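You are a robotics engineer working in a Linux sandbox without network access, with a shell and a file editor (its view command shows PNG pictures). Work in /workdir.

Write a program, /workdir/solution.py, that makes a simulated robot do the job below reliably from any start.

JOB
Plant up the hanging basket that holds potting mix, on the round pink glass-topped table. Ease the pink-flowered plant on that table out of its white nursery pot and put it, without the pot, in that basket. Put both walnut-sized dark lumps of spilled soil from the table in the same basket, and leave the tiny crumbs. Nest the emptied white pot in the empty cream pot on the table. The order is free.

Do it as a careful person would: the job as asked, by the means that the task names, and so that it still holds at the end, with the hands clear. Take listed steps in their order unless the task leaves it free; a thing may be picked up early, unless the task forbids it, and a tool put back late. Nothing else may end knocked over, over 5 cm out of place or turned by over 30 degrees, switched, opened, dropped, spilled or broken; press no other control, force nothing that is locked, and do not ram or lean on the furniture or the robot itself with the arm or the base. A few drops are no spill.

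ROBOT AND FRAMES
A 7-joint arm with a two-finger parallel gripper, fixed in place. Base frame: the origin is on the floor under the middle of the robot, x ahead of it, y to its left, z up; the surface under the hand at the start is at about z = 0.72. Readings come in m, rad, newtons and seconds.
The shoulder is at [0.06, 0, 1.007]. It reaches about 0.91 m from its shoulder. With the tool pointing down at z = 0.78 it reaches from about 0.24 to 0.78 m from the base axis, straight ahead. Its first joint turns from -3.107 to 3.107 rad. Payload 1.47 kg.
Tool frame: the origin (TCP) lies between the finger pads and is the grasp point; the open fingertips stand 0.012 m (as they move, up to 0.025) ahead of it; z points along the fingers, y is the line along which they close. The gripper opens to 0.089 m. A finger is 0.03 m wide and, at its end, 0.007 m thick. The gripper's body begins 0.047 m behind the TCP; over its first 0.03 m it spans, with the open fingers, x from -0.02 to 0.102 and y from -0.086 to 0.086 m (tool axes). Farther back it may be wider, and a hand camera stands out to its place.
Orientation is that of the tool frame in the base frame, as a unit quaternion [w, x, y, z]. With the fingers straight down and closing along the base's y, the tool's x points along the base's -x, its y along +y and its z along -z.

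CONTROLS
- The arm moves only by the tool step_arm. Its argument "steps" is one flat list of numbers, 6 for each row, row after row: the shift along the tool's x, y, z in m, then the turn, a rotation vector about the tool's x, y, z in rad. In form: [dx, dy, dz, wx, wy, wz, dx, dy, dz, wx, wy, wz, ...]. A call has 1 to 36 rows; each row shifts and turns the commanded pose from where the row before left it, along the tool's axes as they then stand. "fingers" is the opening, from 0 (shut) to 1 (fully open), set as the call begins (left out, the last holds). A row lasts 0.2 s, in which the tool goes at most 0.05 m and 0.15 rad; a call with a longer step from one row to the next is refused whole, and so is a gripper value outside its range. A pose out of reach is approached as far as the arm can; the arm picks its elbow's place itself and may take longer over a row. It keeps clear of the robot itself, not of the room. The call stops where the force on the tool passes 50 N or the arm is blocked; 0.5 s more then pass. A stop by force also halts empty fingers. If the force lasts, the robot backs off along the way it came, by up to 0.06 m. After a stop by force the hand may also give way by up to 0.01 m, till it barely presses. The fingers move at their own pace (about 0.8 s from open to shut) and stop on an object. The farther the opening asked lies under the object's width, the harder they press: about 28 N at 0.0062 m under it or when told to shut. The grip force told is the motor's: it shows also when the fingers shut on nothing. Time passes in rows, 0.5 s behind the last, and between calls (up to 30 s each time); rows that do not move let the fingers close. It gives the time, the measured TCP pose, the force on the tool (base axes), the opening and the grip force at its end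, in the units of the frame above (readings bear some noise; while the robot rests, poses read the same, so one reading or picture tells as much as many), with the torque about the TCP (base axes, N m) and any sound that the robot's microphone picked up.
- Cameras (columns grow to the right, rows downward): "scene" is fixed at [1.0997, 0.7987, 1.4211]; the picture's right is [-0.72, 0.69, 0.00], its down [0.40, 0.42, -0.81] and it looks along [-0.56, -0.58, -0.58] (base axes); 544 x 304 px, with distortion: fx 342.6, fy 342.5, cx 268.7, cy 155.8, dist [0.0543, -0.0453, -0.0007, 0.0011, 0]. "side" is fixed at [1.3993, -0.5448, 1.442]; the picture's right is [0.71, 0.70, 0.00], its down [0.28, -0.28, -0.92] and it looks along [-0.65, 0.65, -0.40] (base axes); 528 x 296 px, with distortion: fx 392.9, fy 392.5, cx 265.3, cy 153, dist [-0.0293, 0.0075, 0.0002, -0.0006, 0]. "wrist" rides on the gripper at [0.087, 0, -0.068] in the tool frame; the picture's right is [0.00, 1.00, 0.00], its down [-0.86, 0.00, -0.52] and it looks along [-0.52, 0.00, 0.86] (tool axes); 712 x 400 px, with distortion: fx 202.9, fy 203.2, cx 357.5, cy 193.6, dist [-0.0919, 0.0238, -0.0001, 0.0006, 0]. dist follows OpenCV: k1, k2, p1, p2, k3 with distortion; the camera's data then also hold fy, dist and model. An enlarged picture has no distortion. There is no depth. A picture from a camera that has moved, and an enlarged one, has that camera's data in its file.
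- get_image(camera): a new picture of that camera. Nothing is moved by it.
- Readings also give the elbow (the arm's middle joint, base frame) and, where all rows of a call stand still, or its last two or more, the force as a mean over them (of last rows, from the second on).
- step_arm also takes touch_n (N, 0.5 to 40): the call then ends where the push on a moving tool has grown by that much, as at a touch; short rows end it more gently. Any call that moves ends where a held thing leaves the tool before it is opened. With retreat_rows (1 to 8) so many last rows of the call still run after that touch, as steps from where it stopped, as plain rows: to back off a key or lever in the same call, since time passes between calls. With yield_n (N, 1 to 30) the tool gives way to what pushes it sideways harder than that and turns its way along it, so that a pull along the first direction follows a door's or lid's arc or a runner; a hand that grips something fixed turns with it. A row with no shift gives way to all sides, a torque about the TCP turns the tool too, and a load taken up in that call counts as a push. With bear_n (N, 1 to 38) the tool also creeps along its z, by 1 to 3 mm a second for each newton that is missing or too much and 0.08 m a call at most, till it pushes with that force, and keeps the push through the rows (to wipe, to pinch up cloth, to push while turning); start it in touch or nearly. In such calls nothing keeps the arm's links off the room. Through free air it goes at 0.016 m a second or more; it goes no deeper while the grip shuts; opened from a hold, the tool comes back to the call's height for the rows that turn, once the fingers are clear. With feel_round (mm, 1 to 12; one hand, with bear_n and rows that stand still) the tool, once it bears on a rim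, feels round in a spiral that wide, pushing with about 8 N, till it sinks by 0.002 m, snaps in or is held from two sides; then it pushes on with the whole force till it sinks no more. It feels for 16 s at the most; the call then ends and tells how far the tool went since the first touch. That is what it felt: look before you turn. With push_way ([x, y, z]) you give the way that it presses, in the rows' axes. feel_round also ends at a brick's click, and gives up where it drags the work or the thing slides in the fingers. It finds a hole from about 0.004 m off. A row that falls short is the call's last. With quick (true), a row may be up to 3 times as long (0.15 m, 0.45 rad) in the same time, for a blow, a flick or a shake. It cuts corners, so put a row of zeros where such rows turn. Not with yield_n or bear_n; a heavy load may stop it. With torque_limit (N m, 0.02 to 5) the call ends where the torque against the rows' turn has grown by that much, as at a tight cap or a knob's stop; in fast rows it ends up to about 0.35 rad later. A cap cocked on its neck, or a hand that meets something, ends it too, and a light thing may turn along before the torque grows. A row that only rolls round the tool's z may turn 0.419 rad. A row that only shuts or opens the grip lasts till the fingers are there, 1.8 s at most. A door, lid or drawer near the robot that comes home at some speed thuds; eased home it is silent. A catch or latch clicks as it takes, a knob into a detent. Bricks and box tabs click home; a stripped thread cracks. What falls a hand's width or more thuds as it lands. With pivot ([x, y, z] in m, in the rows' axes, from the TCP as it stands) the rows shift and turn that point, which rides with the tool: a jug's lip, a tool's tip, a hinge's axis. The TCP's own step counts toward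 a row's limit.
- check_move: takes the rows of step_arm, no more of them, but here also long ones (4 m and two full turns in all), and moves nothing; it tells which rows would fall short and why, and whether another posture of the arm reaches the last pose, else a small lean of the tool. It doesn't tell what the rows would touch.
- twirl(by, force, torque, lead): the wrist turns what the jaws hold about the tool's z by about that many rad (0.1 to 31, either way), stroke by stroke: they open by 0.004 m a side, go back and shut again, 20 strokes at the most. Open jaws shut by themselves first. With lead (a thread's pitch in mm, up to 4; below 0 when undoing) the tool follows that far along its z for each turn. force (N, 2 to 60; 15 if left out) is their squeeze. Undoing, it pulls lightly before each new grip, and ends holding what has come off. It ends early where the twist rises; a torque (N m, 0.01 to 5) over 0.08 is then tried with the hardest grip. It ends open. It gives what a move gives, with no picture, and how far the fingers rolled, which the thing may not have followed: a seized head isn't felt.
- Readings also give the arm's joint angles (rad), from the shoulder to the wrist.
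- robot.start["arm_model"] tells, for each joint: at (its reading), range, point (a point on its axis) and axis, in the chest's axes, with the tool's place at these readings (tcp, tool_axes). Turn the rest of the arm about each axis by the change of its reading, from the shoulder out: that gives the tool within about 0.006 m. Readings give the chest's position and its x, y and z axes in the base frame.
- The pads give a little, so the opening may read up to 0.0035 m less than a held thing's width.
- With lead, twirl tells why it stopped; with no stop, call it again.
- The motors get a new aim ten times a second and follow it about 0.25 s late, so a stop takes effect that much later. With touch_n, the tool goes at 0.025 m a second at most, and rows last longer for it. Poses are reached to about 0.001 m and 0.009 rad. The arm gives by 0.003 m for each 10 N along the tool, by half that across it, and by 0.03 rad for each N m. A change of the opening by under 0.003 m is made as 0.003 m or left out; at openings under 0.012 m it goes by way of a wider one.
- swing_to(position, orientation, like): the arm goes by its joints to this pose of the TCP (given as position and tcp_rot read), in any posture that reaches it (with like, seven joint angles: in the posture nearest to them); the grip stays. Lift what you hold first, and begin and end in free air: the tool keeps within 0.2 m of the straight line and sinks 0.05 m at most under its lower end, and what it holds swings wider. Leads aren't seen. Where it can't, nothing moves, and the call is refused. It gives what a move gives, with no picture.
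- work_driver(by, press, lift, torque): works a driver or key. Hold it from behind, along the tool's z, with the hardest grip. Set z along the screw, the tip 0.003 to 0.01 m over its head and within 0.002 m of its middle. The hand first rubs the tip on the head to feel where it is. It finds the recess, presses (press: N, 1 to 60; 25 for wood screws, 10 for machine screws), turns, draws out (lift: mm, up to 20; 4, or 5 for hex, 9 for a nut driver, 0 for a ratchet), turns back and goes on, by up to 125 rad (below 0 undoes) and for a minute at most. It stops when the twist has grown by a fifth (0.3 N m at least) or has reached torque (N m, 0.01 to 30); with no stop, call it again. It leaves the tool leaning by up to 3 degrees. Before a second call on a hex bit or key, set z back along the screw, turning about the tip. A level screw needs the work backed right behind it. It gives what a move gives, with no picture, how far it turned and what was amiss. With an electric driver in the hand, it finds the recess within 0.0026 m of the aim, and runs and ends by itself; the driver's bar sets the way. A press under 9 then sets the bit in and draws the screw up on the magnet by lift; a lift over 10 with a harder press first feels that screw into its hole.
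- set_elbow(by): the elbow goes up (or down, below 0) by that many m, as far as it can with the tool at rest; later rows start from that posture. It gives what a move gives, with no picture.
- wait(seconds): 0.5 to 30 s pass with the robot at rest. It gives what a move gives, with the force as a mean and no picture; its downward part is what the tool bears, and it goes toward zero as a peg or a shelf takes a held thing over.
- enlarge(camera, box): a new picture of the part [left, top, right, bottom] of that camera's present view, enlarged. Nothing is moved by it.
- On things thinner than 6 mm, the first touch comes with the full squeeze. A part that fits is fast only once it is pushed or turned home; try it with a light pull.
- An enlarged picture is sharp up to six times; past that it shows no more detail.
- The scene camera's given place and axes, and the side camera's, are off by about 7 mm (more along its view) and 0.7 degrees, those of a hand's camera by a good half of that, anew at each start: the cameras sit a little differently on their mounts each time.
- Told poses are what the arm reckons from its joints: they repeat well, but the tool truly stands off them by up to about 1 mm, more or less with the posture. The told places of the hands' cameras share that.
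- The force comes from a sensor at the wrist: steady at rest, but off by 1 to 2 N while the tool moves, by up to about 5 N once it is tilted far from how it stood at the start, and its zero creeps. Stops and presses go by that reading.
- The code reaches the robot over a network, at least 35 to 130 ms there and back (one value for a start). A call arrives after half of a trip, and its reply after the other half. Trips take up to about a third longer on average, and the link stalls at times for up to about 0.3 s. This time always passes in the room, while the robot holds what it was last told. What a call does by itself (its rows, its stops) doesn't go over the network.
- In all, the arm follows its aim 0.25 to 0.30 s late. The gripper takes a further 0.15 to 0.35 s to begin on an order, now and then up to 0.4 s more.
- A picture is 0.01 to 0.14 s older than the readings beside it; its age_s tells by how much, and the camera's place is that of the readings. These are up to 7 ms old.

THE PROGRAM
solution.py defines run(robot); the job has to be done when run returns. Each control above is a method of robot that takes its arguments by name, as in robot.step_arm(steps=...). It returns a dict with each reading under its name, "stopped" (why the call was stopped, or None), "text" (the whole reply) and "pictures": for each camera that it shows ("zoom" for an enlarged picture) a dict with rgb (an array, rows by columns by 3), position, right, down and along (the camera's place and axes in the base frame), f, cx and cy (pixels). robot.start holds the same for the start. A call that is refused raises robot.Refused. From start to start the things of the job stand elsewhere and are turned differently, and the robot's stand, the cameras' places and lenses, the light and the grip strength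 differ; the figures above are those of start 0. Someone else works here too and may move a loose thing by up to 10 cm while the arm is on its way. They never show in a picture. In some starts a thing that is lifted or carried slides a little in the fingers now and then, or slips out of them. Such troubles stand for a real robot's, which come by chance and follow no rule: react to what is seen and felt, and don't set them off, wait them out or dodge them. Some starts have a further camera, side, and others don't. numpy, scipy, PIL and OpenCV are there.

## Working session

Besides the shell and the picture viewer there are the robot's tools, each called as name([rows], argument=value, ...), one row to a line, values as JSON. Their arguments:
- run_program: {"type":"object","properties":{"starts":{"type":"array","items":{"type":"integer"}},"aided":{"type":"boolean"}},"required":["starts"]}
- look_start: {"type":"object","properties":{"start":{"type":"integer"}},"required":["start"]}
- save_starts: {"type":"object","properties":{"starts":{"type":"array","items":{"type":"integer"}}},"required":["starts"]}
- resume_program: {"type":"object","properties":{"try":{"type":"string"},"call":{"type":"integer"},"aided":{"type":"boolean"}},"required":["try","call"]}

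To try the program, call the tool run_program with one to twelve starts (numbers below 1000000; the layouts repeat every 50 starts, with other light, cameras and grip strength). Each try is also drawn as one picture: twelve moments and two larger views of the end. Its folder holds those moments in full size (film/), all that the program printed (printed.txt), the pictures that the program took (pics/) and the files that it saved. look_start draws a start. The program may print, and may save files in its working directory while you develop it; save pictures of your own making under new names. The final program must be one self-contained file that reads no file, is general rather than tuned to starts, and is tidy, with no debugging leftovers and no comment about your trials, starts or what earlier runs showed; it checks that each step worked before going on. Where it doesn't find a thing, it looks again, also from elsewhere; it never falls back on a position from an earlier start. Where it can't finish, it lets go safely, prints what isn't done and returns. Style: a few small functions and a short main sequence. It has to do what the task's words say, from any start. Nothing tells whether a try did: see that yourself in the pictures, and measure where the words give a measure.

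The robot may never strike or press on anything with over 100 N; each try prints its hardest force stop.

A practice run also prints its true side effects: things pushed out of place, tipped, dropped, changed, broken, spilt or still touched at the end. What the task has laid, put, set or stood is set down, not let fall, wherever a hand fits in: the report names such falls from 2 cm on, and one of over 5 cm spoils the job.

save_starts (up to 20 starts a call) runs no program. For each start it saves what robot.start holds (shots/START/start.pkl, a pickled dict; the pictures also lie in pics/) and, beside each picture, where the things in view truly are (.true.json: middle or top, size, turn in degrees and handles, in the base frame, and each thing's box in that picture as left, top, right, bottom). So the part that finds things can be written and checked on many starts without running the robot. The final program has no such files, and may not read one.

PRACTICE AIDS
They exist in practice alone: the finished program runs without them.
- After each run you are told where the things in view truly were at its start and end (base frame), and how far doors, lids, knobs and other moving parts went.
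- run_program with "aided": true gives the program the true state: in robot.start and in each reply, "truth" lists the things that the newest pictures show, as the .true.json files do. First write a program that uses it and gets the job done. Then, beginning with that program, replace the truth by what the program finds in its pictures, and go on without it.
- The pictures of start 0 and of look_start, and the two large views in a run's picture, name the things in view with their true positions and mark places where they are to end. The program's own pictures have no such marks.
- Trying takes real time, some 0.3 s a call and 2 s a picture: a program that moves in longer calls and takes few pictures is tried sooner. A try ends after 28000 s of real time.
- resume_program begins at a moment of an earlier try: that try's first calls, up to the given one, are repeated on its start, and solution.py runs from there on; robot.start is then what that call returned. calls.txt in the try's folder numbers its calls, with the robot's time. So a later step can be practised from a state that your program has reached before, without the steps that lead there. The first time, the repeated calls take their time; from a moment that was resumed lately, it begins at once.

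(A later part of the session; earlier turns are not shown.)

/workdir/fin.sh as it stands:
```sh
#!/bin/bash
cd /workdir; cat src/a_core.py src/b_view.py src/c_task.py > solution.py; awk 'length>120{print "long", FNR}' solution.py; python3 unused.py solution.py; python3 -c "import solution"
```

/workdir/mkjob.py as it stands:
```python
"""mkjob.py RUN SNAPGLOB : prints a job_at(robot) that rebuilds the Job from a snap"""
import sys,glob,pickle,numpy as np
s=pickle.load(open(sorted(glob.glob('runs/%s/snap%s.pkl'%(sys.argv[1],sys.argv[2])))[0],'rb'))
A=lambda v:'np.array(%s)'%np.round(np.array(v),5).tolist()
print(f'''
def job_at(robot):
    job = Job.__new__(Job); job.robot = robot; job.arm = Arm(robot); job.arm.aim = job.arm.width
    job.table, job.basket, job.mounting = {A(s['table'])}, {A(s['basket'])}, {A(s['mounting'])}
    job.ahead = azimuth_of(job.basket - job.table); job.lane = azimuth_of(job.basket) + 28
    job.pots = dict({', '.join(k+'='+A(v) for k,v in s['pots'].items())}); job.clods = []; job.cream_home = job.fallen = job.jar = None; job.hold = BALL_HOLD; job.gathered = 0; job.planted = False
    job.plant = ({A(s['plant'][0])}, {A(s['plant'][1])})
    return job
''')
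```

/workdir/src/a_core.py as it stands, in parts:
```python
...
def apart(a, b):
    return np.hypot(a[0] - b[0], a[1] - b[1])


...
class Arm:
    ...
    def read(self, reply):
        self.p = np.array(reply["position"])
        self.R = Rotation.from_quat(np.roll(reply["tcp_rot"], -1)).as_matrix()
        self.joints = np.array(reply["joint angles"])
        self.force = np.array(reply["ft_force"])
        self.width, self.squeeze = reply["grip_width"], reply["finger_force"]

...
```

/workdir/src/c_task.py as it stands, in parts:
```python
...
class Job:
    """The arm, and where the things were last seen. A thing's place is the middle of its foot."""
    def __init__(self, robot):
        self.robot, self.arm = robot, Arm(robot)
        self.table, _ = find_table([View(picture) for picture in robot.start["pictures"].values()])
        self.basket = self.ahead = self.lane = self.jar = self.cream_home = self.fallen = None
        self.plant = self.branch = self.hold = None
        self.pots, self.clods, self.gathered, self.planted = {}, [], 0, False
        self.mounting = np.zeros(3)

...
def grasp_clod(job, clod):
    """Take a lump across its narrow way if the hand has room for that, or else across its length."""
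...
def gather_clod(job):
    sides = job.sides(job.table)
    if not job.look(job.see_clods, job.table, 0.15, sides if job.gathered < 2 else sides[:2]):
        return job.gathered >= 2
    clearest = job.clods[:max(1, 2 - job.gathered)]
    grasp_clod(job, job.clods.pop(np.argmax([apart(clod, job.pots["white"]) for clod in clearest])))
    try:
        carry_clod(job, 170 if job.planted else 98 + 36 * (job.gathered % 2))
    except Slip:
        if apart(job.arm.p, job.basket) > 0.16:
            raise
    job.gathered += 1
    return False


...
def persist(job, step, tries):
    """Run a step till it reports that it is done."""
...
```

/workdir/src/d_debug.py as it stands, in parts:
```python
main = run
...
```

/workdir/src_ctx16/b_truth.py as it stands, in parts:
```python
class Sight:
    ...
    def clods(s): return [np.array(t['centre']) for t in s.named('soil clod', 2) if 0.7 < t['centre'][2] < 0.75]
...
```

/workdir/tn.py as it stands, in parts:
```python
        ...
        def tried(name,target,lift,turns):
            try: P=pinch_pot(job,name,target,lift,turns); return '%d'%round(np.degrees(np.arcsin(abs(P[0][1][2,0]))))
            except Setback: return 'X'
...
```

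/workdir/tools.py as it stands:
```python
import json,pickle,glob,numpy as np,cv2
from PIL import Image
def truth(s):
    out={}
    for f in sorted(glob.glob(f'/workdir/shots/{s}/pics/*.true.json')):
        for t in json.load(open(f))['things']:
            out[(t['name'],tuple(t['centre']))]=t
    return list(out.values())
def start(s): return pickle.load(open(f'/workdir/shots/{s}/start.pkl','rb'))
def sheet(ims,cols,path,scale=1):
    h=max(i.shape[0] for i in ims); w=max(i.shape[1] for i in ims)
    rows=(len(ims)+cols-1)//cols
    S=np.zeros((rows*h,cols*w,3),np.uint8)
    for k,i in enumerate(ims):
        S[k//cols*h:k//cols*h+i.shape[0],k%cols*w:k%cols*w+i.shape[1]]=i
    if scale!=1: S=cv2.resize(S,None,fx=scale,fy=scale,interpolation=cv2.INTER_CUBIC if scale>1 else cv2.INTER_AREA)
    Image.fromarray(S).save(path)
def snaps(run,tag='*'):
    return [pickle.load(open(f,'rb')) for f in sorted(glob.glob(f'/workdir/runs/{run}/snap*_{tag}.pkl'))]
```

View /workdir/runs/137_start125/film.png

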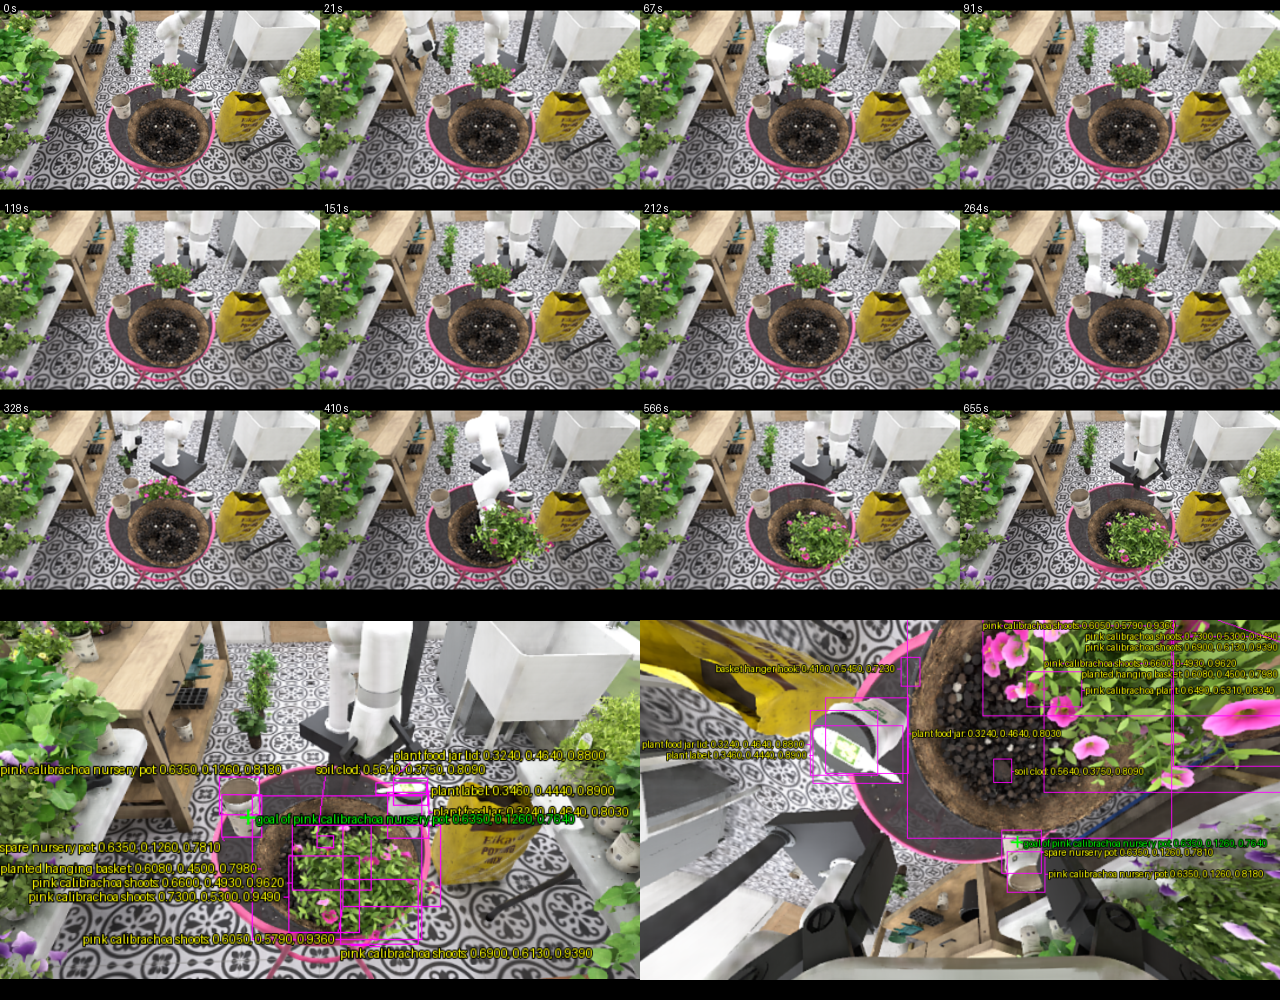

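View /workdir/runs/137_start120/film.png

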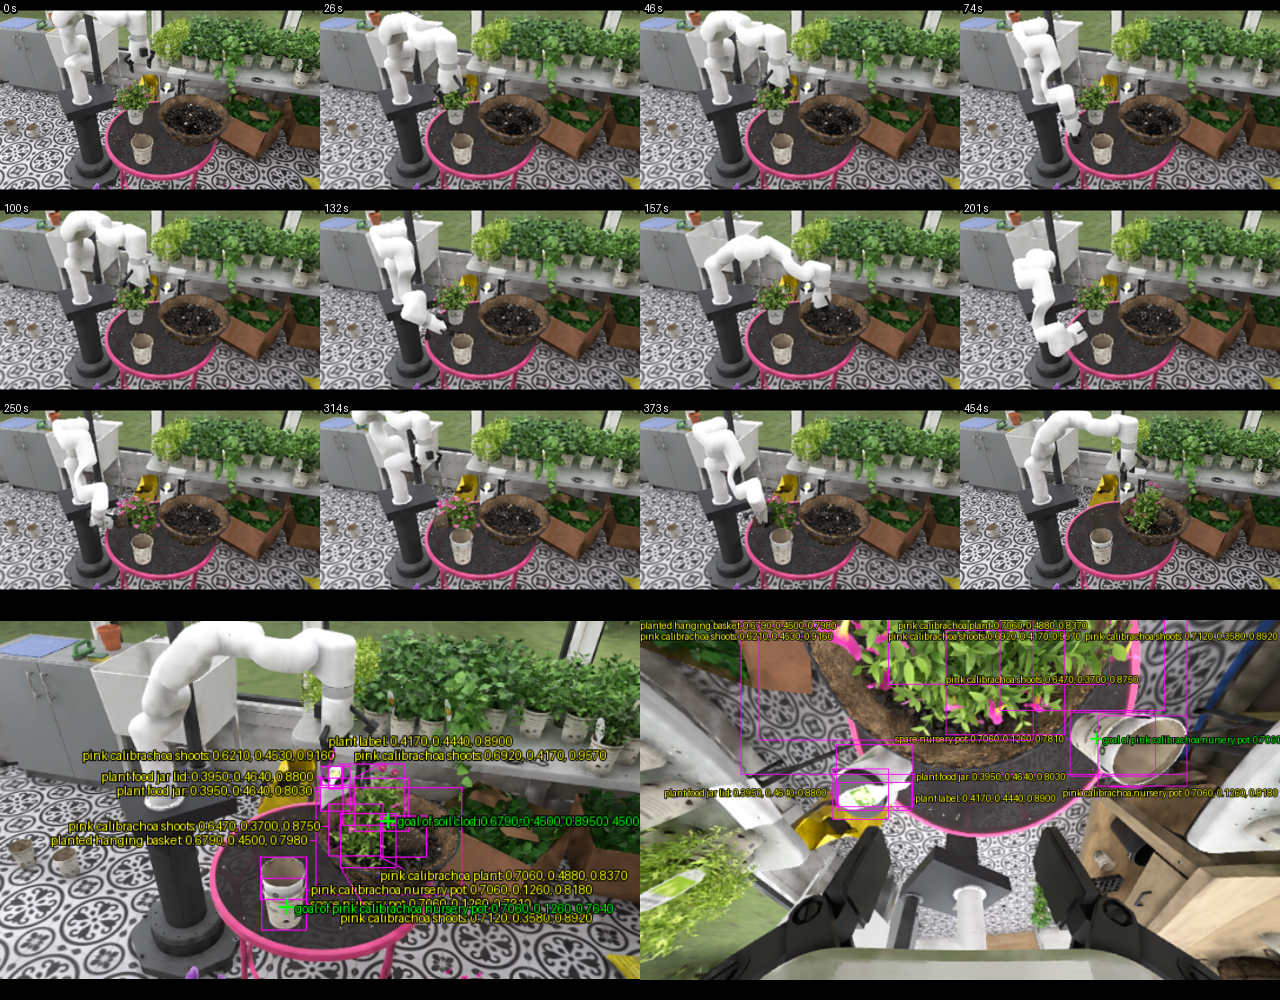

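```bash
cd /workdir && cp -r src src_ctx17 && ls runs/137_start125/pics | tr '\n' ' ' | cut -c1-1500; echo; sed -n 28,100p runs/137_start125/calls.txt | tr '\n' ';'; echo; cat mkp.sh sum.sh; cat src/p16.py; ls src; cat pics.py | head -30
```

```text
000_scene.json 000_scene.png 000_side.json 000_side.png 000_wrist.json 000_wrist.png 005_wrist.json 005_wrist.png 010_wrist.json 010_wrist.png 015_wrist.json 015_wrist.png 020_wrist.json 020_wrist.png 025_wrist.json 025_wrist.png 030_wrist.json 030_wrist.png 035_wrist.json 035_wrist.png 039_wrist.json 039_wrist.png 044_wrist.json 044_wrist.png 049_wrist.json 049_wrist.png 050_zoom.json 050_zoom.png 056_wrist.json 056_wrist.png 072_wrist.json 072_wrist.png 077_wrist.json 077_wrist.png 082_wrist.json 082_wrist.png 083_zoom.json 083_zoom.png 087_wrist.json 087_wrist.png 092_wrist.json 092_wrist.png 096_wrist.json 096_wrist.png 097_zoom.json 097_zoom.png 102_wrist.json 102_wrist.png 107_wrist.json 107_wrist.png 111_wrist.json 111_wrist.png 112_zoom.json 112_zoom.png 117_wrist.json 117_wrist.png 122_wrist.json 122_wrist.png 126_wrist.json 126_wrist.png 127_zoom.json 127_zoom.png 132_wrist.json 132_wrist.png 137_wrist.json 137_wrist.png 141_wrist.json 141_wrist.png 142_zoom.json 142_zoom.png 147_wrist.json 147_wrist.png 151_wrist.json 151_wrist.png 156_wrist.json 156_wrist.png 157_zoom.json 157_zoom.png 161_wrist.json 161_wrist.png 166_wrist.json 166_wrist.png 170_wrist.json 170_wrist.png 171_zoom.json 171_zoom.png 176_wrist.json 176_wrist.png 180_wrist.json 180_wrist.png 185_wrist.json 185_wrist.png 186_zoom.json 186_zoom.png 190_wrist.json 190_wrist.png 195_wrist.json 195_wrist.png 199_wrist.json 199_wrist.png 200_zoom.json 200_zoom.png 204_wrist.json 204_wrist.png 209_wrist.json

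28 38.5 s get_image;29 40.1 s swing_to;30 40.9 s step_arm;31 41.9 s wait;32 42.0 s get_image;33 46.2 s swing_to;34 47.0 s step_arm;35 48.0 s wait;36 48.1 s get_image;37 50.0 s swing_to;38 50.8 s step_arm;39 51.8 s wait;40 51.9 s get_image;41 52.1 s enlarge;42 54.3 s swing_to;43 55.7 s step_arm;44 66.8 s step_arm;45 67.8 s wait;46 67.9 s get_image;47 71.2 s step_arm;48 72.4 s step_arm;49 73.6 s step_arm;50 74.9 s step_arm;51 76.3 s step_arm;52 77.6 s step_arm;53 79.0 s step_arm;54 80.3 s step_arm;55 83.1 s step_arm;56 84.1 s swing_to;57 85.5 s step_arm;58 86.5 s wait;59 86.6 s get_image;60 90.7 s swing_to;61 91.5 s step_arm;62 92.6 s wait;63 92.6 s get_image;64 94.8 s swing_to;65 95.6 s step_arm;66 96.7 s wait;67 96.8 s get_image;68 96.9 s enlarge;69 99.4 s swing_to;70 100.2 s step_arm;71 101.3 s wait;72 101.3 s get_image;73 105.5 s swing_to;74 106.3 s step_arm;75 107.3 s wait;76 107.4 s get_image;77 109.1 s swing_to;78 109.9 s step_arm;79 110.9 s wait;80 111.0 s get_image;81 111.1 s enlarge;82 113.1 s swing_to;83 113.9 s step_arm;84 115.0 s wait;85 115.1 s get_image;86 119.2 s swing_to;87 120.0 s step_arm;88 121.0 s wait;89 121.1 s get_image;90 123.1 s swing_to;91 123.9 s step_arm;92 125.0 s wait;93 125.0 s get_image;94 125.2 s enlarge;95 127.5 s swing_to;96 128.3 s step_arm;97 129.3 s wait;98 129.4 s get_image;99 133.6 s swing_to;100 134.3 s step_arm;
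#!/bin/bash
# mkp.sh : probe for bed_in resumes; picks the job by the hand's place
cd /workdir
{ for k in "123_start64 23 -0.004,0.07,12.8" "123_start70 38 -0.011,0.072,8.75" "123_start73 28 -0.004,0.072,15.4"; do set -- $k
python3 mkjob.py $1 '*carry_plant' | sed "s/def job_at/def job_${1##*start}/; s/    return job/    job.branch = $2; job.hold = ($3); return job/"; done
cat <<'P'
def probe(robot):
    job = min((f(robot) for f in (job_64, job_70, job_73)), key=lambda j: apart(j.basket + 0.1 * heading(j.lane), j.arm.p))
    job.view(); bed_in(job); leave_plant(job); job.arm.travel(above(job.basket - 0.1 * heading(job.lane)), tool(job.lane + 60), OPEN); job.arm.rest(2); job.view()
P
} > src/p14.py
./b.sh a_core.py b_view.py c_task.py d_debug.py p14.py
#!/bin/bash
# sum.sh RUNPREFIX : one block per start
for d in $(ls -dv /workdir/runs/$1*); do echo -n "${d##*_start}: "; grep -h "^\(${2:-SEE\|PRINT\|EXC\|END}\)" $d/log.txt | grep -v "^SEE \(pot ok\|table ok\|clods\)" | sed 's/^SEE //; s/ ok / /; s/^pot //; s/^PRINT [a-z_]*: /!/' | cut -c1-110 | paste -sd'|' ; done
def probe(robot):
    job = Job(robot); arm = job.arm
    survey(job); job.look(job.see_clods, job.table, 0.15, job.sides(job.table))
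    rng = np.random.default_rng(NO or 0)
    def get(size): return [t for t in TRUE['soil clod'] if t['size'][0] == size][0]
    for size in (0.049, 0.041):
        job.tumbled = False
        for k in range(5):
            c = at_height(get(size)['centre'], TABLE + 0.015); o = get(0.041 if size > 0.045 else 0.049)['centre']
            if get(size)['centre'][2] < 0.7: break
            job.clods = [at_height(o, TABLE + 0.015)] if o[2] < 0.75 else []
            try:
                grasp_clod(job, c)
                if k == 4:
                    carry_clod(job, 98 + 36 * (size < 0.045)); break
                arm.go(arm.p + 0.006 * UP); arm.go(arm.p - 0.03 * arm.R[:, 2]); arm.go(at_height(arm.p, 0.80))
                spot = max((job.spot(0.17, a) for a in (208, 216, 224)), key=lambda s: apart(s, o))
                ways = [(rng.random() - abs(pitch) / 20, [(arm.p, arm.R), (at_height(spot, 0.80), arm.R), (at_height(spot, 0.785), tool(az, pitch))])
                        for az in range(0, 360, 20) for pitch in (-60, -45, 45, 60, 70)]
                arm.follow(bw0(arm, ways, 0.05, job.obstacles(), 0.008, True)[1:])
                log('SEE held %.1f/%.0f' % (arm.width * 1000, arm.squeeze))
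                arm.grip(0.06); job.tumbled = True
                arm.go(arm.p + 0.03 * UP - 0.05 * arm.R[:, 2]); arm.go(above(arm.p), tool(azimuth_of(-arm.R[:, 0]))); job.view()
            except Setback as why:
                print('probe:', why); job.tumbled = True; stand_clear(job); job.arm.travel(above(job.spot(0.17, 216)), tool(job.sides(job.table)[0]), OPEN); job.view()
bw0 = best_way
a_core.py
b_truth.py
b_view.py
c_task.py
d_debug.py
e_params.py
p0.py
p1.py
p10.py
p11.py
p12.py
p13.py
p14.py
p15.py
p16.py
p17.py
p2.py
p3.py
p4.py
p5.py
p6.py
p7.py
p8.py
p9.py
v.py
import sys
from tools import *
d=sys.argv[1]; pat=sys.argv[2] if len(sys.argv)>2 else '*'; cols=int(sys.argv[3]) if len(sys.argv)>3 else 2; sc=float(sys.argv[4]) if len(sys.argv)>4 else 1
fs=[f for f in sorted(glob.glob(f'/workdir/runs/{d}/pics/{pat}.png')) if '/000_' not in f]
print([f.split('/')[-1] for f in fs])
sheet([np.array(Image.open(f).convert('RGB')) for f in fs],cols,'/workdir/v/p.png',sc)
```

```bash
cd /workdir && python3 - <<'E'
from tools import *
d='runs/137_start125/pics/'
fs=['039_wrist','044_wrist','049_wrist','050_zoom','056_wrist','072_wrist','077_wrist','083_zoom']
ims=[np.array(Image.open(d+f+'.png').convert('RGB').resize((712,400)) if 'zoom' not in f else Image.open(d+f+'.png').convert('RGB').resize((400,400)).crop((0,0,712,400))) for f in fs]
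sheet(ims,2,'v/p.png',1)
E
```

```text
(no output)
```

View /workdir/v/p.png

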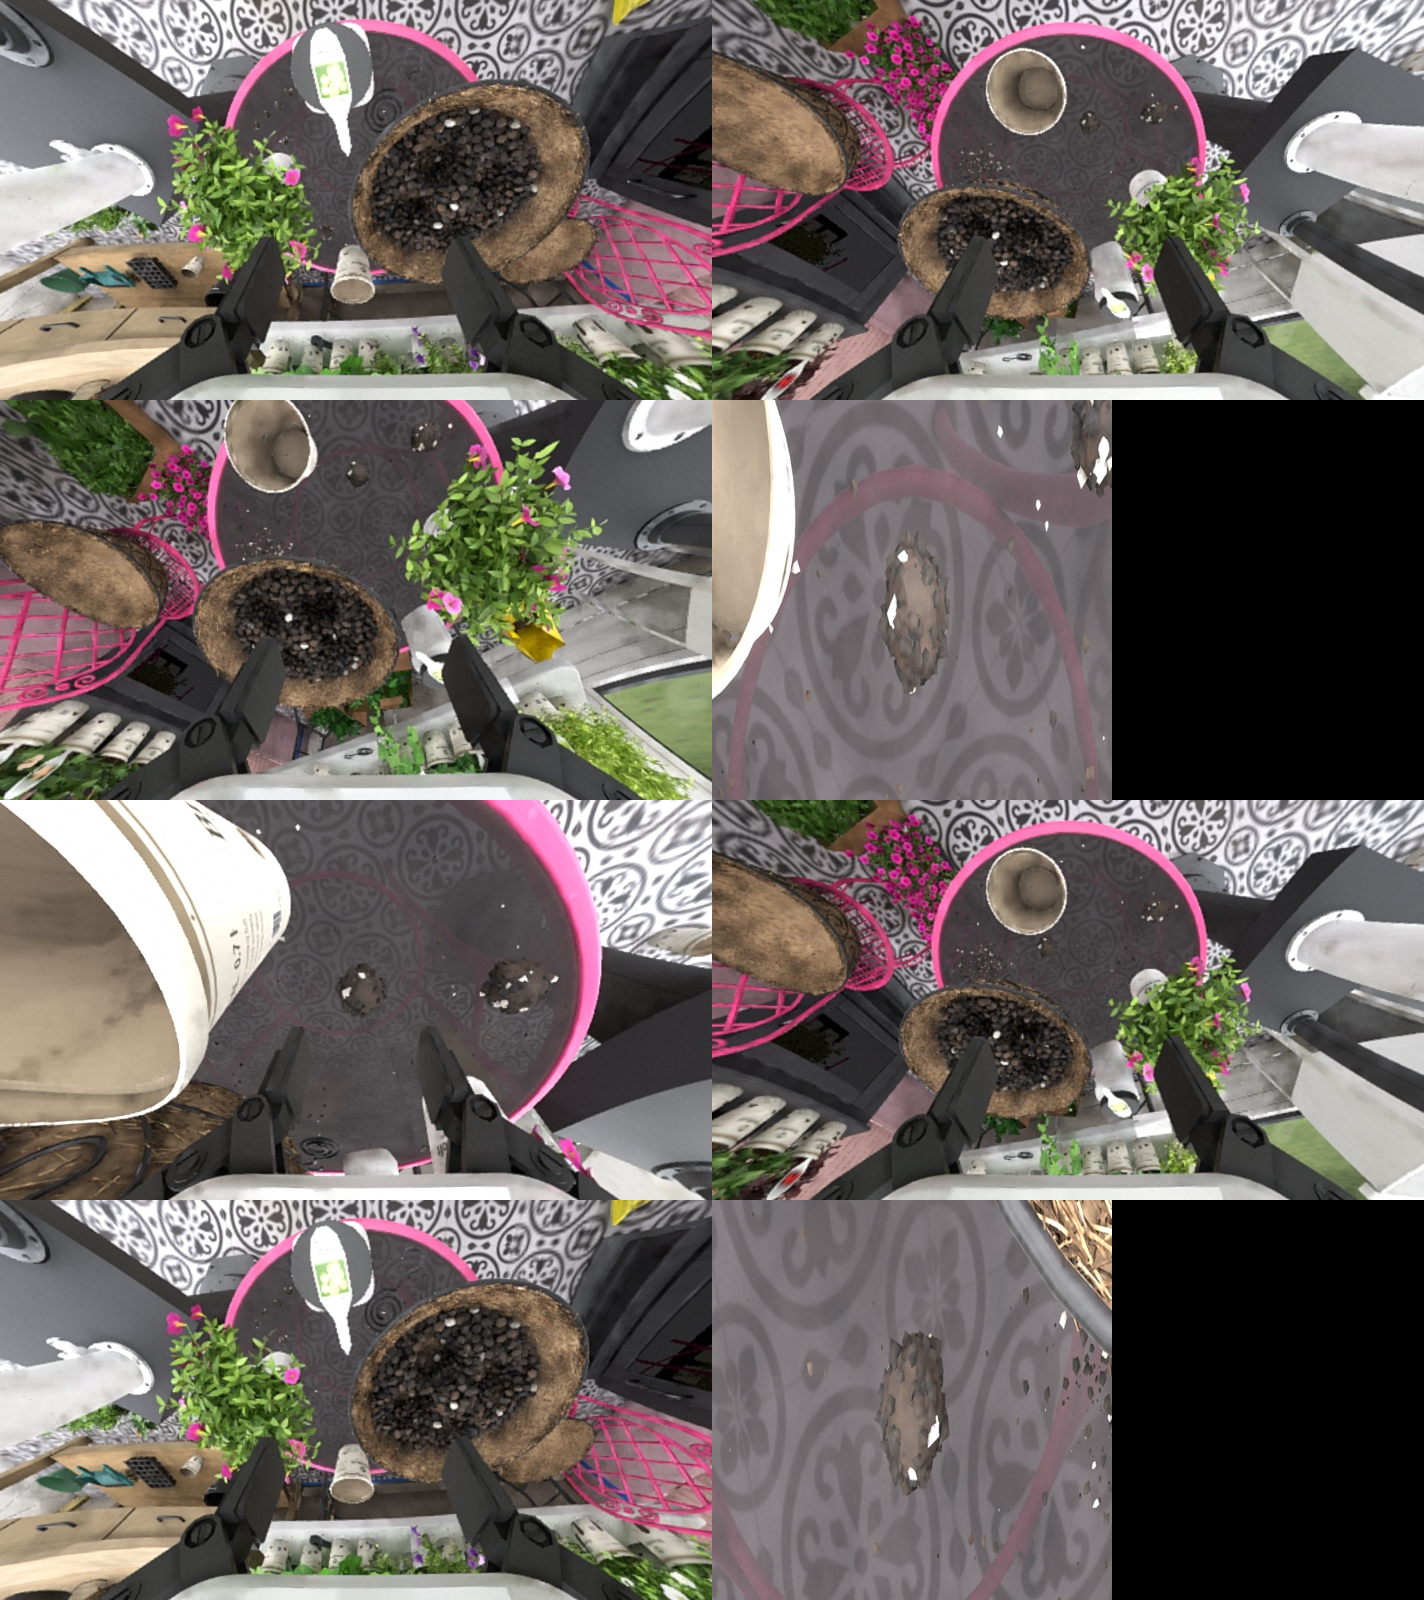

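```bash
cd /workdir && python3 - <<'E'
import re
p='src/c_task.py'; s=open(p).read()
old="""    clearest = job.clods[:max(1, 2 - job.gathered)]
    grasp_clod(job, job.clods.pop(np.argmax([apart(clod, job.pots["white"]) for clod in clearest])))
"""
new="""    merits = [apart(clod, job.pots["white"]) - sum(apart(clod, place) < 0.02 for place in job.tried)
              for clod in job.clods[:max(1, 2 - job.gathered)]]
    job.tried.append(job.clods.pop(np.argmax(merits)))
    grasp_clod(job, job.tried[-1])
"""
assert old in s; s=s.replace(old,new); open(p,'w').write(s)
p='src/b_view.py'
for p in ('src/b_view.py','src/c_task.py'):
    s=open(p).read()
    s=s.replace("self.pots, self.clods, self.gathered, self.planted = {}, [], 0, False","self.pots, self.clods, self.tried, self.gathered, self.planted = {}, [], [], 0, False")
    open(p,'w').write(s)
E
grep -n "self.tried" src/*.py; cat > src/p18.py <<'E'
def probe(robot):
    if NO == 20: return main(robot)
    job = Job(robot)
    persist(job, survey, 3); persist(job, gather_clod, 6)
E
./b.sh a_core.py b_view.py c_task.py d_debug.py p18.py
```

```text
src/c_task.py:13:        self.pots, self.clods, self.tried, self.gathered, self.planted = {}, [], [], 0, False
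```

run_program(starts=[124,120,125,117], aided=true)

```text
start 124: the program ran to its end; ended at 175 s after 96 calls; force stops 0; side effects: none; picture: runs/138_start124/film.png
truly, at the start (base frame, m): pink calibrachoa plant middle [0.413, 0.158, 0.776], turned -45.0 degrees; planted hanging basket middle [0.679, 0.379, 0.798], turned -35.0 degrees; soil clod middle [0.48, 0.051, 0.736], turned 13.0 degrees; soil clod middle [0.549, 0.109, 0.732], turned 15.0 degrees; pink calibrachoa nursery pot middle [0.413, 0.158, 0.781], turned -165.0 degrees; spare nursery pot middle [0.707, 0.057, 0.781], turned -45.0 degrees; plant food jar lid middle [0.395, 0.393, 0.88], turned -39.0 degrees; plant label middle [0.417, 0.373, 0.89], turned 51.0 degrees; pink calibrachoa shoots middle [0.412, 0.221, 0.901], turned to 0.2 degrees (shut 0.0, open -50.0); pink calibrachoa shoots middle [0.343, 0.166, 0.874], turned to 0.2 degrees (shut 0.0, open -50.0); plant food jar middle [0.395, 0.393, 0.803], turned -39.0 degrees; pink calibrachoa shoots middle [0.474, 0.154, 0.904], turned to 0.1 degrees (shut 0.0, open -50.0); pink calibrachoa shoots middle [0.419, 0.096, 0.896], turned to 0.1 degrees (shut 0.0, open -50.0)
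truly, at the end (base frame, m): pink calibrachoa plant middle [0.413, 0.158, 0.776], turned -45.0 degrees; planted hanging basket middle [0.679, 0.379, 0.798], turned -35.0 degrees; soil clod middle [0.605, 0.372, 0.816], turned 71.0 degrees; soil clod middle [0.601, 0.414, 0.796], turned -24.0 degrees; pink calibrachoa nursery pot middle [0.413, 0.158, 0.781], turned -165.0 degrees; spare nursery pot middle [0.707, 0.057, 0.781], turned -45.0 degrees; plant label middle [0.417, 0.373, 0.89], turned 51.0 degrees; plant food jar lid middle [0.395, 0.393, 0.88], turned -39.0 degrees; pink calibrachoa shoots middle [0.412, 0.221, 0.901], turned to 0.2 degrees (shut 0.0, open -50.0); pink calibrachoa shoots middle [0.474, 0.154, 0.904], turned to 0.1 degrees (shut 0.0, open -50.0); plant food jar middle [0.395, 0.393, 0.803], turned -39.0 degrees; pink calibrachoa shoots middle [0.343, 0.166, 0.874], turned to 0.2 degrees (shut 0.0, open -50.0); pink calibrachoa shoots middle [0.419, 0.096, 0.896], turned to 0.1 degrees (shut 0.0, open -50.0); basket hanger cord middle [0.498, 0.391, 0.723]; basket hanger hook middle [0.481, 0.474, 0.723], turned 15.0 degrees
truly, parts that move: pink calibrachoa shoots turns from 0 (shut) to -50 (open) degrees: 0.2 at the start, 0.2 to 0.2 on the way, 0.2 at the end; pink calibrachoa shoots turns from 0 (shut) to -50 (open) degrees: 0.2 at the start, 0.2 to 0.2 on the way, 0.2 at the end; pink calibrachoa shoots turns from 0 (shut) to -50 (open) degrees: 0.1 at the start, 0.1 to 0.1 on the way, 0.1 at the end; pink calibrachoa shoots turns from 0 (shut) to -50 (open) degrees: 0.1 at the start, 0.1 to 0.1 on the way, 0.1 at the end

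start 120: the program ran to its end; ended at 211 s after 116 calls; force stops 0; side effects: none; picture: runs/138_start120/film.png
truly, at the start (base frame, m): pink calibrachoa plant middle [0.413, 0.229, 0.776], turned -45.0 degrees; planted hanging basket middle [0.679, 0.45, 0.798], turned -35.0 degrees; soil clod middle [0.54, 0.186, 0.736], turned -125.0 degrees; soil clod middle [0.521, 0.062, 0.732], turned 43.0 degrees; pink calibrachoa nursery pot middle [0.413, 0.229, 0.781], turned -165.0 degrees; spare nursery pot middle [0.707, 0.128, 0.781], turned -45.0 degrees; pink calibrachoa shoots middle [0.473, 0.225, 0.904], turned to 0.1 degrees (shut 0.0, open -50.0); pink calibrachoa shoots middle [0.411, 0.292, 0.901], turned to 0.2 degrees (shut 0.0, open -50.0); pink calibrachoa shoots middle [0.419, 0.167, 0.896], turned to 0.1 degrees (shut 0.0, open -50.0); pink calibrachoa shoots middle [0.343, 0.237, 0.874], turned to 0.2 degrees (shut 0.0, open -50.0); plant label middle [0.417, 0.444, 0.89], turned 51.0 degrees; plant food jar lid middle [0.395, 0.464, 0.88], turned -39.0 degrees; plant food jar middle [0.395, 0.464, 0.803], turned -39.0 degrees; soil crumb middle [0.339, 0.375, 0.724], turned -45.0 degrees; basket hanger cord middle [0.498, 0.462, 0.723]
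truly, at the end (base frame, m): pink calibrachoa plant middle [0.413, 0.229, 0.776], turned -45.0 degrees; planted hanging basket middle [0.679, 0.45, 0.798], turned -35.0 degrees; soil clod middle [0.604, 0.46, 0.806], turned 0.0 degrees; soil clod middle [0.602, 0.489, 0.795], turned 162.0 degrees; pink calibrachoa nursery pot middle [0.413, 0.229, 0.781], turned -165.0 degrees; spare nursery pot middle [0.707, 0.128, 0.781], turned -45.0 degrees; plant label middle [0.417, 0.444, 0.89], turned 51.0 degrees; plant food jar lid middle [0.395, 0.464, 0.88], turned -39.0 degrees; pink calibrachoa shoots middle [0.411, 0.292, 0.901], turned to 0.2 degrees (shut 0.0, open -50.0); pink calibrachoa shoots middle [0.473, 0.225, 0.904], turned to 0.1 degrees (shut 0.0, open -50.0); plant food jar middle [0.395, 0.464, 0.803], turned -39.0 degrees; pink calibrachoa shoots middle [0.343, 0.237, 0.874], turned to 0.2 degrees (shut 0.0, open -50.0); pink calibrachoa shoots middle [0.419, 0.167, 0.896], turned to 0.1 degrees (shut 0.0, open -50.0); basket hanger cord middle [0.498, 0.462, 0.723]; basket hanger hook middle [0.481, 0.545, 0.723], turned 15.0 degrees; soil crumb middle [0.382, 0.29, 0.725], turned -45.0 degrees
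truly, parts that move: pink calibrachoa shoots turns from 0 (shut) to -50 (open) degrees: 0.1 at the start, 0.1 to 0.1 on the way, 0.1 at the end; pink calibrachoa shoots turns from 0 (shut) to -50 (open) degrees: 0.2 at the start, 0.2 to 0.2 on the way, 0.2 at the end; pink calibrachoa shoots turns from 0 (shut) to -50 (open) degrees: 0.1 at the start, 0.1 to 0.1 on the way, 0.1 at the end; pink calibrachoa shoots turns from 0 (shut) to -50 (open) degrees: 0.2 at the start, 0.2 to 0.2 on the way, 0.2 at the end

start 125: the program ran to its end; ended at 240 s after 165 calls; force stops 0; side effects: none; picture: runs/138_start125/film.png
truly, at the start (base frame, m): pink calibrachoa plant middle [0.342, 0.228, 0.776], turned -45.0 degrees; planted hanging basket middle [0.608, 0.45, 0.798], turned -35.0 degrees; soil clod middle [0.416, 0.08, 0.736], turned 21.0 degrees; soil clod middle [0.524, 0.148, 0.732], turned -77.0 degrees; pink calibrachoa nursery pot middle [0.342, 0.229, 0.781], turned -165.0 degrees; spare nursery pot middle [0.636, 0.128, 0.781], turned -45.0 degrees; pink calibrachoa shoots middle [0.348, 0.167, 0.896], turned to 0.1 degrees (shut 0.0, open -50.0); pink calibrachoa shoots middle [0.403, 0.225, 0.904], turned to 0.1 degrees (shut 0.0, open -50.0); pink calibrachoa shoots middle [0.272, 0.237, 0.874], turned to 0.2 degrees (shut 0.0, open -50.0); pink calibrachoa shoots middle [0.341, 0.292, 0.901], turned to 0.2 degrees (shut 0.0, open -50.0)
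truly, at the end (base frame, m): pink calibrachoa plant middle [0.342, 0.228, 0.776], turned -45.0 degrees; planted hanging basket middle [0.608, 0.45, 0.798], turned -35.0 degrees; soil clod middle [0.53, 0.482, 0.791], turned 125.0 degrees; soil clod middle [0.6, 0.2, 0.732], turned -68.0 degrees; pink calibrachoa nursery pot middle [0.342, 0.229, 0.781], turned -165.0 degrees; spare nursery pot middle [0.636, 0.128, 0.781], turned -45.0 degrees; pink calibrachoa shoots middle [0.403, 0.225, 0.904], turned to 0.1 degrees (shut 0.0, open -50.0); pink calibrachoa shoots middle [0.341, 0.292, 0.901], turned to 0.2 degrees (shut 0.0, open -50.0); pink calibrachoa shoots middle [0.348, 0.167, 0.896], turned to 0.1 degrees (shut 0.0, open -50.0); plant label middle [0.346, 0.444, 0.89], turned 51.0 degrees; plant food jar lid middle [0.324, 0.464, 0.88], turned -39.0 degrees; pink calibrachoa shoots middle [0.272, 0.237, 0.874], turned to 0.2 degrees (shut 0.0, open -50.0); plant food jar middle [0.324, 0.464, 0.803], turned -39.0 degrees; basket hanger cord middle [0.427, 0.462, 0.723]
truly, parts that move: pink calibrachoa shoots turns from 0 (shut) to -50 (open) degrees: 0.1 at the start, 0.1 to 0.1 on the way, 0.1 at the end; pink calibrachoa shoots turns from 0 (shut) to -50 (open) degrees: 0.1 at the start, 0.1 to 0.1 on the way, 0.1 at the end; pink calibrachoa shoots turns from 0 (shut) to -50 (open) degrees: 0.2 at the start, 0.2 to 0.2 on the way, 0.2 at the end; pink calibrachoa shoots turns from 0 (shut) to -50 (open) degrees: 0.2 at the start, 0.2 to 0.2 on the way, 0.2 at the end

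start 117: the program ran to its end; ended at 198 s after 116 calls; force stops 0; side effects: none; picture: runs/138_start117/film.png
truly, at the start (base frame, m): pink calibrachoa plant middle [0.378, 0.193, 0.776], turned -45.0 degrees; planted hanging basket middle [0.643, 0.415, 0.798], turned -35.0 degrees; soil clod middle [0.441, 0.006, 0.737], turned -32.0 degrees; soil clod middle [0.531, 0.05, 0.732], turned 91.0 degrees; pink calibrachoa nursery pot middle [0.378, 0.193, 0.781], turned -165.0 degrees; spare nursery pot middle [0.672, 0.092, 0.781], turned -45.0 degrees; pink calibrachoa shoots middle [0.376, 0.256, 0.901], turned to 0.2 degrees (shut 0.0, open -50.0); plant label middle [0.382, 0.409, 0.89], turned 51.0 degrees; plant food jar lid middle [0.36, 0.428, 0.88], turned -39.0 degrees; pink calibrachoa shoots middle [0.307, 0.202, 0.874], turned to 0.2 degrees (shut 0.0, open -50.0); pink calibrachoa shoots middle [0.438, 0.189, 0.904], turned to 0.1 degrees (shut 0.0, open -50.0); pink calibrachoa shoots middle [0.383, 0.132, 0.896], turned to 0.1 degrees (shut 0.0, open -50.0); plant food jar middle [0.36, 0.428, 0.803], turned -39.0 degrees
truly, at the end (base frame, m): pink calibrachoa plant middle [0.378, 0.193, 0.776], turned -45.0 degrees; planted hanging basket middle [0.643, 0.415, 0.798], turned -35.0 degrees; soil clod middle [0.564, 0.397, 0.824], turned -6.0 degrees; soil clod middle [0.567, 0.452, 0.791], turned 146.0 degrees; pink calibrachoa nursery pot middle [0.378, 0.193, 0.781], turned -165.0 degrees; spare nursery pot middle [0.672, 0.092, 0.781], turned -45.0 degrees; plant label middle [0.382, 0.409, 0.89], turned 51.0 degrees; plant food jar lid middle [0.36, 0.428, 0.88], turned -39.0 degrees; pink calibrachoa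 shoots middle [0.376, 0.256, 0.901], turned to 0.2 degrees (shut 0.0, open -50.0); pink calibrachoa shoots middle [0.438, 0.189, 0.904], turned to 0.1 degrees (shut 0.0, open -50.0); plant food jar middle [0.36, 0.428, 0.803], turned -39.0 degrees; pink calibrachoa shoots middle [0.307, 0.202, 0.874], turned to 0.2 degrees (shut 0.0, open -50.0); pink calibrachoa shoots middle [0.383, 0.132, 0.896], turned to 0.1 degrees (shut 0.0, open -50.0); basket hanger cord middle [0.462, 0.427, 0.723]; basket hanger hook middle [0.445, 0.509, 0.723], turned 15.0 degrees; soil crumb middle [0.346, 0.255, 0.725], turned -45.0 degrees
truly, parts that move: pink calibrachoa shoots turns from 0 (shut) to -50 (open) degrees: 0.2 at the start, 0.2 to 0.2 on the way, 0.2 at the end; pink calibrachoa shoots turns from 0 (shut) to -50 (open) degrees: 0.2 at the start, 0.2 to 0.2 on the way, 0.2 at the end; pink calibrachoa shoots turns from 0 (shut) to -50 (open) degrees: 0.1 at the start, 0.1 to 0.1 on the way, 0.1 at the end; pink calibrachoa shoots turns from 0 (shut) to -50 (open) degrees: 0.1 at the start, 0.1 to 0.1 on the way, 0.1 at the end
```

```bash
cd /workdir; head -1 runs/138*/log.txt | paste -sd' '; ./sum.sh 138 | cut -c1-900; echo; for s in 124 120 117; do echo "== $s"; grep -n -A9 "PHASE carry_clod" runs/138_start$s/log.txt | cut -d- -f2- | cut -c1-130 | head -34; done; echo; sed -n 40,130p runs/137_start124/calls.txt | awk '{printf "%s:%s%s ", $1,$2,substr($4,1,2)}'
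```

```text
==> runs/138_start117/log.txt <== START None ['scene', 'wrist', 'side']  ==> runs/138_start120/log.txt <== START 41 ['scene', 'wrist', 'side']  ==> runs/138_start124/log.txt <== START None ['scene', 'wrist', 'side']  ==> runs/138_start125/log.txt <== START None ['scene', 'wrist', 'side']
117: mounting (-5 -3) 0.63 0.57 0.56|cl41 40x45 a5|g32.3:36.5/7|cl49 45x52 a-1|!the lump is no longer there|cl49 46x52 a-7|g34.2:37.2/6|END tilt 0 [-0. -0.  1.]
120: mounting (-8 -0) 0.66 0.72 0.79|cl41 41x46 a12|!the lump is no longer there|cl41 42x45 a2|g33.2:36.5/7|cl49 47x54 a-5|g34.2:36.8/6|END tilt 0 [-0. -0.  1.]
124: mounting (-5 3) 0.67 0.68 0.61|cl41 41x44 a0|gap 1 grasp_clod|g32.9:36.4/10|cl49 48x51 a-24|g41.5:44.8/10|END tilt 0 [-0. -0.  1.]
125: mounting (-2 -3) 0.60 0.68 0.60|cl41 41x46 a5|!missed the lump|cl49 47x54 a-6|g34.2:37.2/7|cl41 42x46 a-18|!there is no room for the hand|cl41 42x46 a-19|!there is no room for the hand|cl41 42x45 a-15|!there is no room for the hand|cl41 42x46 a-22|!there is no room for the hand|END tilt 0 [ 0. -0.  1.]

== 124
53:PHASE carry_clod
way gap 6 carry_clod
way gap 13 carry_clod
50 (596 127 856) F0,0,-0 w36.4/10 j 0.2 0.0 -0.0  cl41(591 125 839 t0 y14)
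51 (597 415 883) F0,0,-0 w36.0/9 j 0.6 0.0 0.9  cl41(599 413 863 t25 y-19)
52 (597 415 835) F1,-0,0 w36.0/9 j 0.6 0.0 0.9 in row 14: the force on the tool cha cl41(600 413 815 t25 y-19)
53 (598 415 836) F1,-0,0 w36.0/8 j 0.6 0.0 0.9 
54 (598 415 819) F1,-1,0 w36.0/8 j 0.6 0.0 0.9 in row 6: the force on the tool chan cl41(600 413 799 t25 y-19)
55 (598 415 820) F0,-1,0 w36.0/8 j 0.6 0.0 0.9 
56 (597 415 820) F1,-2,0 w46.0/0 j 0.6 0.0 0.9 
-
88:PHASE carry_clod
way gap 8 carry_clod
way gap 12 carry_clod
80 (568 30 794) F0,0,-0 w44.8/10 j 0.2 -0.2 1.3  cl49(569 25 781 t33 y13)
81 (590 360 882) F1,0,-0 w44.0/8 j 0.5 0.2 0.7  cl49(595 358 869 t34 y97) cl41(600 414 796 t26 y-23)
82 (591 360 847) F1,0,0 w44.0/8 j 0.5 0.2 0.7 in row 11: the force on the tool cha cl49(596 359 834 t34 y97)
83 (591 360 847) F0,-0,0 w44.0/8 j 0.5 0.2 0.7 
84 (592 360 838) F1,0,0 w43.2/7 j 0.5 0.2 0.7 in row 4: the force on the tool chan cl49(597 359 824 t35 y98)
85 (591 360 838) F1,0,0 w43.2/7 j 0.5 0.2 0.7 
86 (590 360 836) F1,1,0 w53.6/0 j 0.5 0.2 0.7  cl49(601 363 822 t25 y81)
== 120
76:PHASE carry_clod
way gap 15 carry_clod
way gap 9 carry_clod
70 (579 98 796) F-0,-0,-0 w36.5/7 j 1.0 -0.9 1.2  cl41(580 89 779 t40 y92)
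71 (596 484 882) F0,0,-0 w36.5/7 j 1.1 -0.7 1.0  cl41(604 481 866 t44 y139)
72 (596 484 822) F-0,-0,0 w36.5/7 j 1.1 -0.6 1.0 in row 17: the force on the tool cha cl41(604 481 806 t44 y139)
73 (596 484 822) F-0,-0,0 w36.5/7 j 1.1 -0.6 1.0 
74 (596 484 820) F-0,-1,0 w36.5/7 j 1.1 -0.6 1.0 in row 3: the force on the tool chan
75 (596 484 820) F-1,-0,0 w36.5/7 j 1.1 -0.6 1.0 
76 (595 485 818) F0,-1,1 w46.4/0 j 1.1 -0.6 1.0  cl41(599 483 797 t29 y154)
-
111:PHASE carry_clod
way gap 8 carry_clod
way gap 9 carry_clod
100 (600 149 795) F-0,0,-0 w36.8/7 j 0.6 -0.4 1.0  cl49(601 145 781 t48 y-90)
101 (593 428 881) F-0,0,0 w36.8/6 j 0.8 -0.2 0.6  cl49(597 427 866 t48 y-37)
102 (594 428 846) F0,0,0 w36.8/7 j 0.8 -0.2 0.6 in row 11: the force on the tool cha cl49(598 427 832 t48 y-37)
103 (594 428 846) F0,0,0 w36.8/6 j 0.8 -0.2 0.6 
104 (593 427 843) F0,0,0 w36.8/6 j 0.8 -0.2 0.6 in row 3: the force on the tool chan cl49(597 427 829 t48 y-37)
105 (593 427 843) F0,-0,0 w36.8/6 j 0.8 -0.2 0.6 
106 (593 428 844) F0,0,0 w47.3/0 j 0.8 -0.2 0.6  cl49(612 433 825 t15 y-35)
== 117
53:PHASE carry_clod
way gap 11 carry_clod
way gap 13 carry_clod
50 (539 66 795) F-1,0,0 w36.5/7 j 0.2 -0.1 1.5  cl41(540 61 781 t0 y91)
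51 (561 449 880) F-0,0,0 w36.5/6 j 0.6 0.2 1.3  cl41(566 447 866 t0 y144)
52 (562 449 824) F-0,0,1 w36.5/7 j 0.6 0.2 1.3 in row 17: the force on the tool cha cl41(567 446 809 t0 y144)
53 (562 449 824) F-0,0,0 w36.5/7 j 0.6 0.2 1.3 
54 (562 449 818) F-0,0,1 w36.5/7 j 0.6 0.2 1.3 in row 3: the force on the tool chan cl41(567 446 804 t0 y144)
55 (562 449 819) F-0,0,1 w36.5/7 j 0.6 0.2 1.3 
56 (561 449 818) F0,0,1 w46.5/0 j 0.6 0.2 1.3  cl41(567 453 792 t33 y145)
-
111:PHASE carry_clod
way gap 9 carry_clod
way gap 10 carry_clod
100 (515 74 780) F0,-0,0 w37.2/6 j 0.3 -0.1 0.4  cl49(510 75 767 t4 y-24)
101 (556 391 882) F-0,1,-0 w37.2/6 j 0.6 0.1 0.7  cl49(553 390 868 t10 y-2)
102 (556 391 850) F-0,1,-0 w37.2/6 j 0.6 0.1 0.7 in row 10: the force on the tool cha cl49(553 390 837 t10 y-2)
103 (556 391 851) F-0,0,-0 w37.2/6 j 0.6 0.1 0.7 
104 (555 391 844) F1,1,-0 w37.2/6 j 0.6 0.1 0.7 in row 4: the force on the tool chan cl49(552 390 830 t10 y-2)
105 (555 391 844) F0,0,-0 w37.2/6 j 0.6 0.1 0.7 
106 (555 391 844) F0,1,0 w46.7/0 j 0.6 0.1 0.7  cl49(563 395 824 t31 y-2)

40:53.6ge 41:53.8en 42:57.6sw 43:59.0st 44:70.4st 45:71.5wa 46:71.6ge 47:74.7st 48:76.2st 49:78.3st 50:81.1st 51:84.7st 52:88.0st 53:89.7wa 54:91.5st 55:93.1wa 56:94.4st 57:96.4st 58:98.0st 59:99.6sw 60:101.0st 61:102.1wa 62:102.2ge 63:106.6sw 64:107.6st 65:108.7wa 66:108.8ge 67:113.6sw 68:115.3st 69:116.4wa 70:116.5ge 71:116.7en 72:119.2sw 73:120.6st 74:132.8st 75:133.9wa 76:134.0ge 77:137.3st 78:138.6st 79:139.8st 80:143.0st 81:144.1wa 82:145.3st 83:148.5st 84:149.9st 85:151.4sw 86:152.8st 87:153.8wa 88:153.9ge 89:158.2sw 90:159.0st 91:160.1wa 92:160.2ge 93:165.1sw 94:165.9st 95:167.0wa 96:167.1ge 97:167.3en 98:170.4sw 99:171.7st 100:184.0st 101:185.2wa 102:185.3ge 103:188.4st 104:189.7st 105:191.5st 106:194.5st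 107:195.7wa 108:196.9st 109:199.9st 110:201.6st 111:203.6sw 112:205.0st 113:206.1wa 114:206.2ge 115:210.4sw 116:211.3st 117:212.3wa 118:212.4ge 119:217.3sw 120:218.1st 121:219.2wa 122:219.3ge 123:219.5en 124:222.6sw 125:223.9st 126:236.2st 127:237.3wa 128:237.4ge 129:240.7st 130:241.9st 
```

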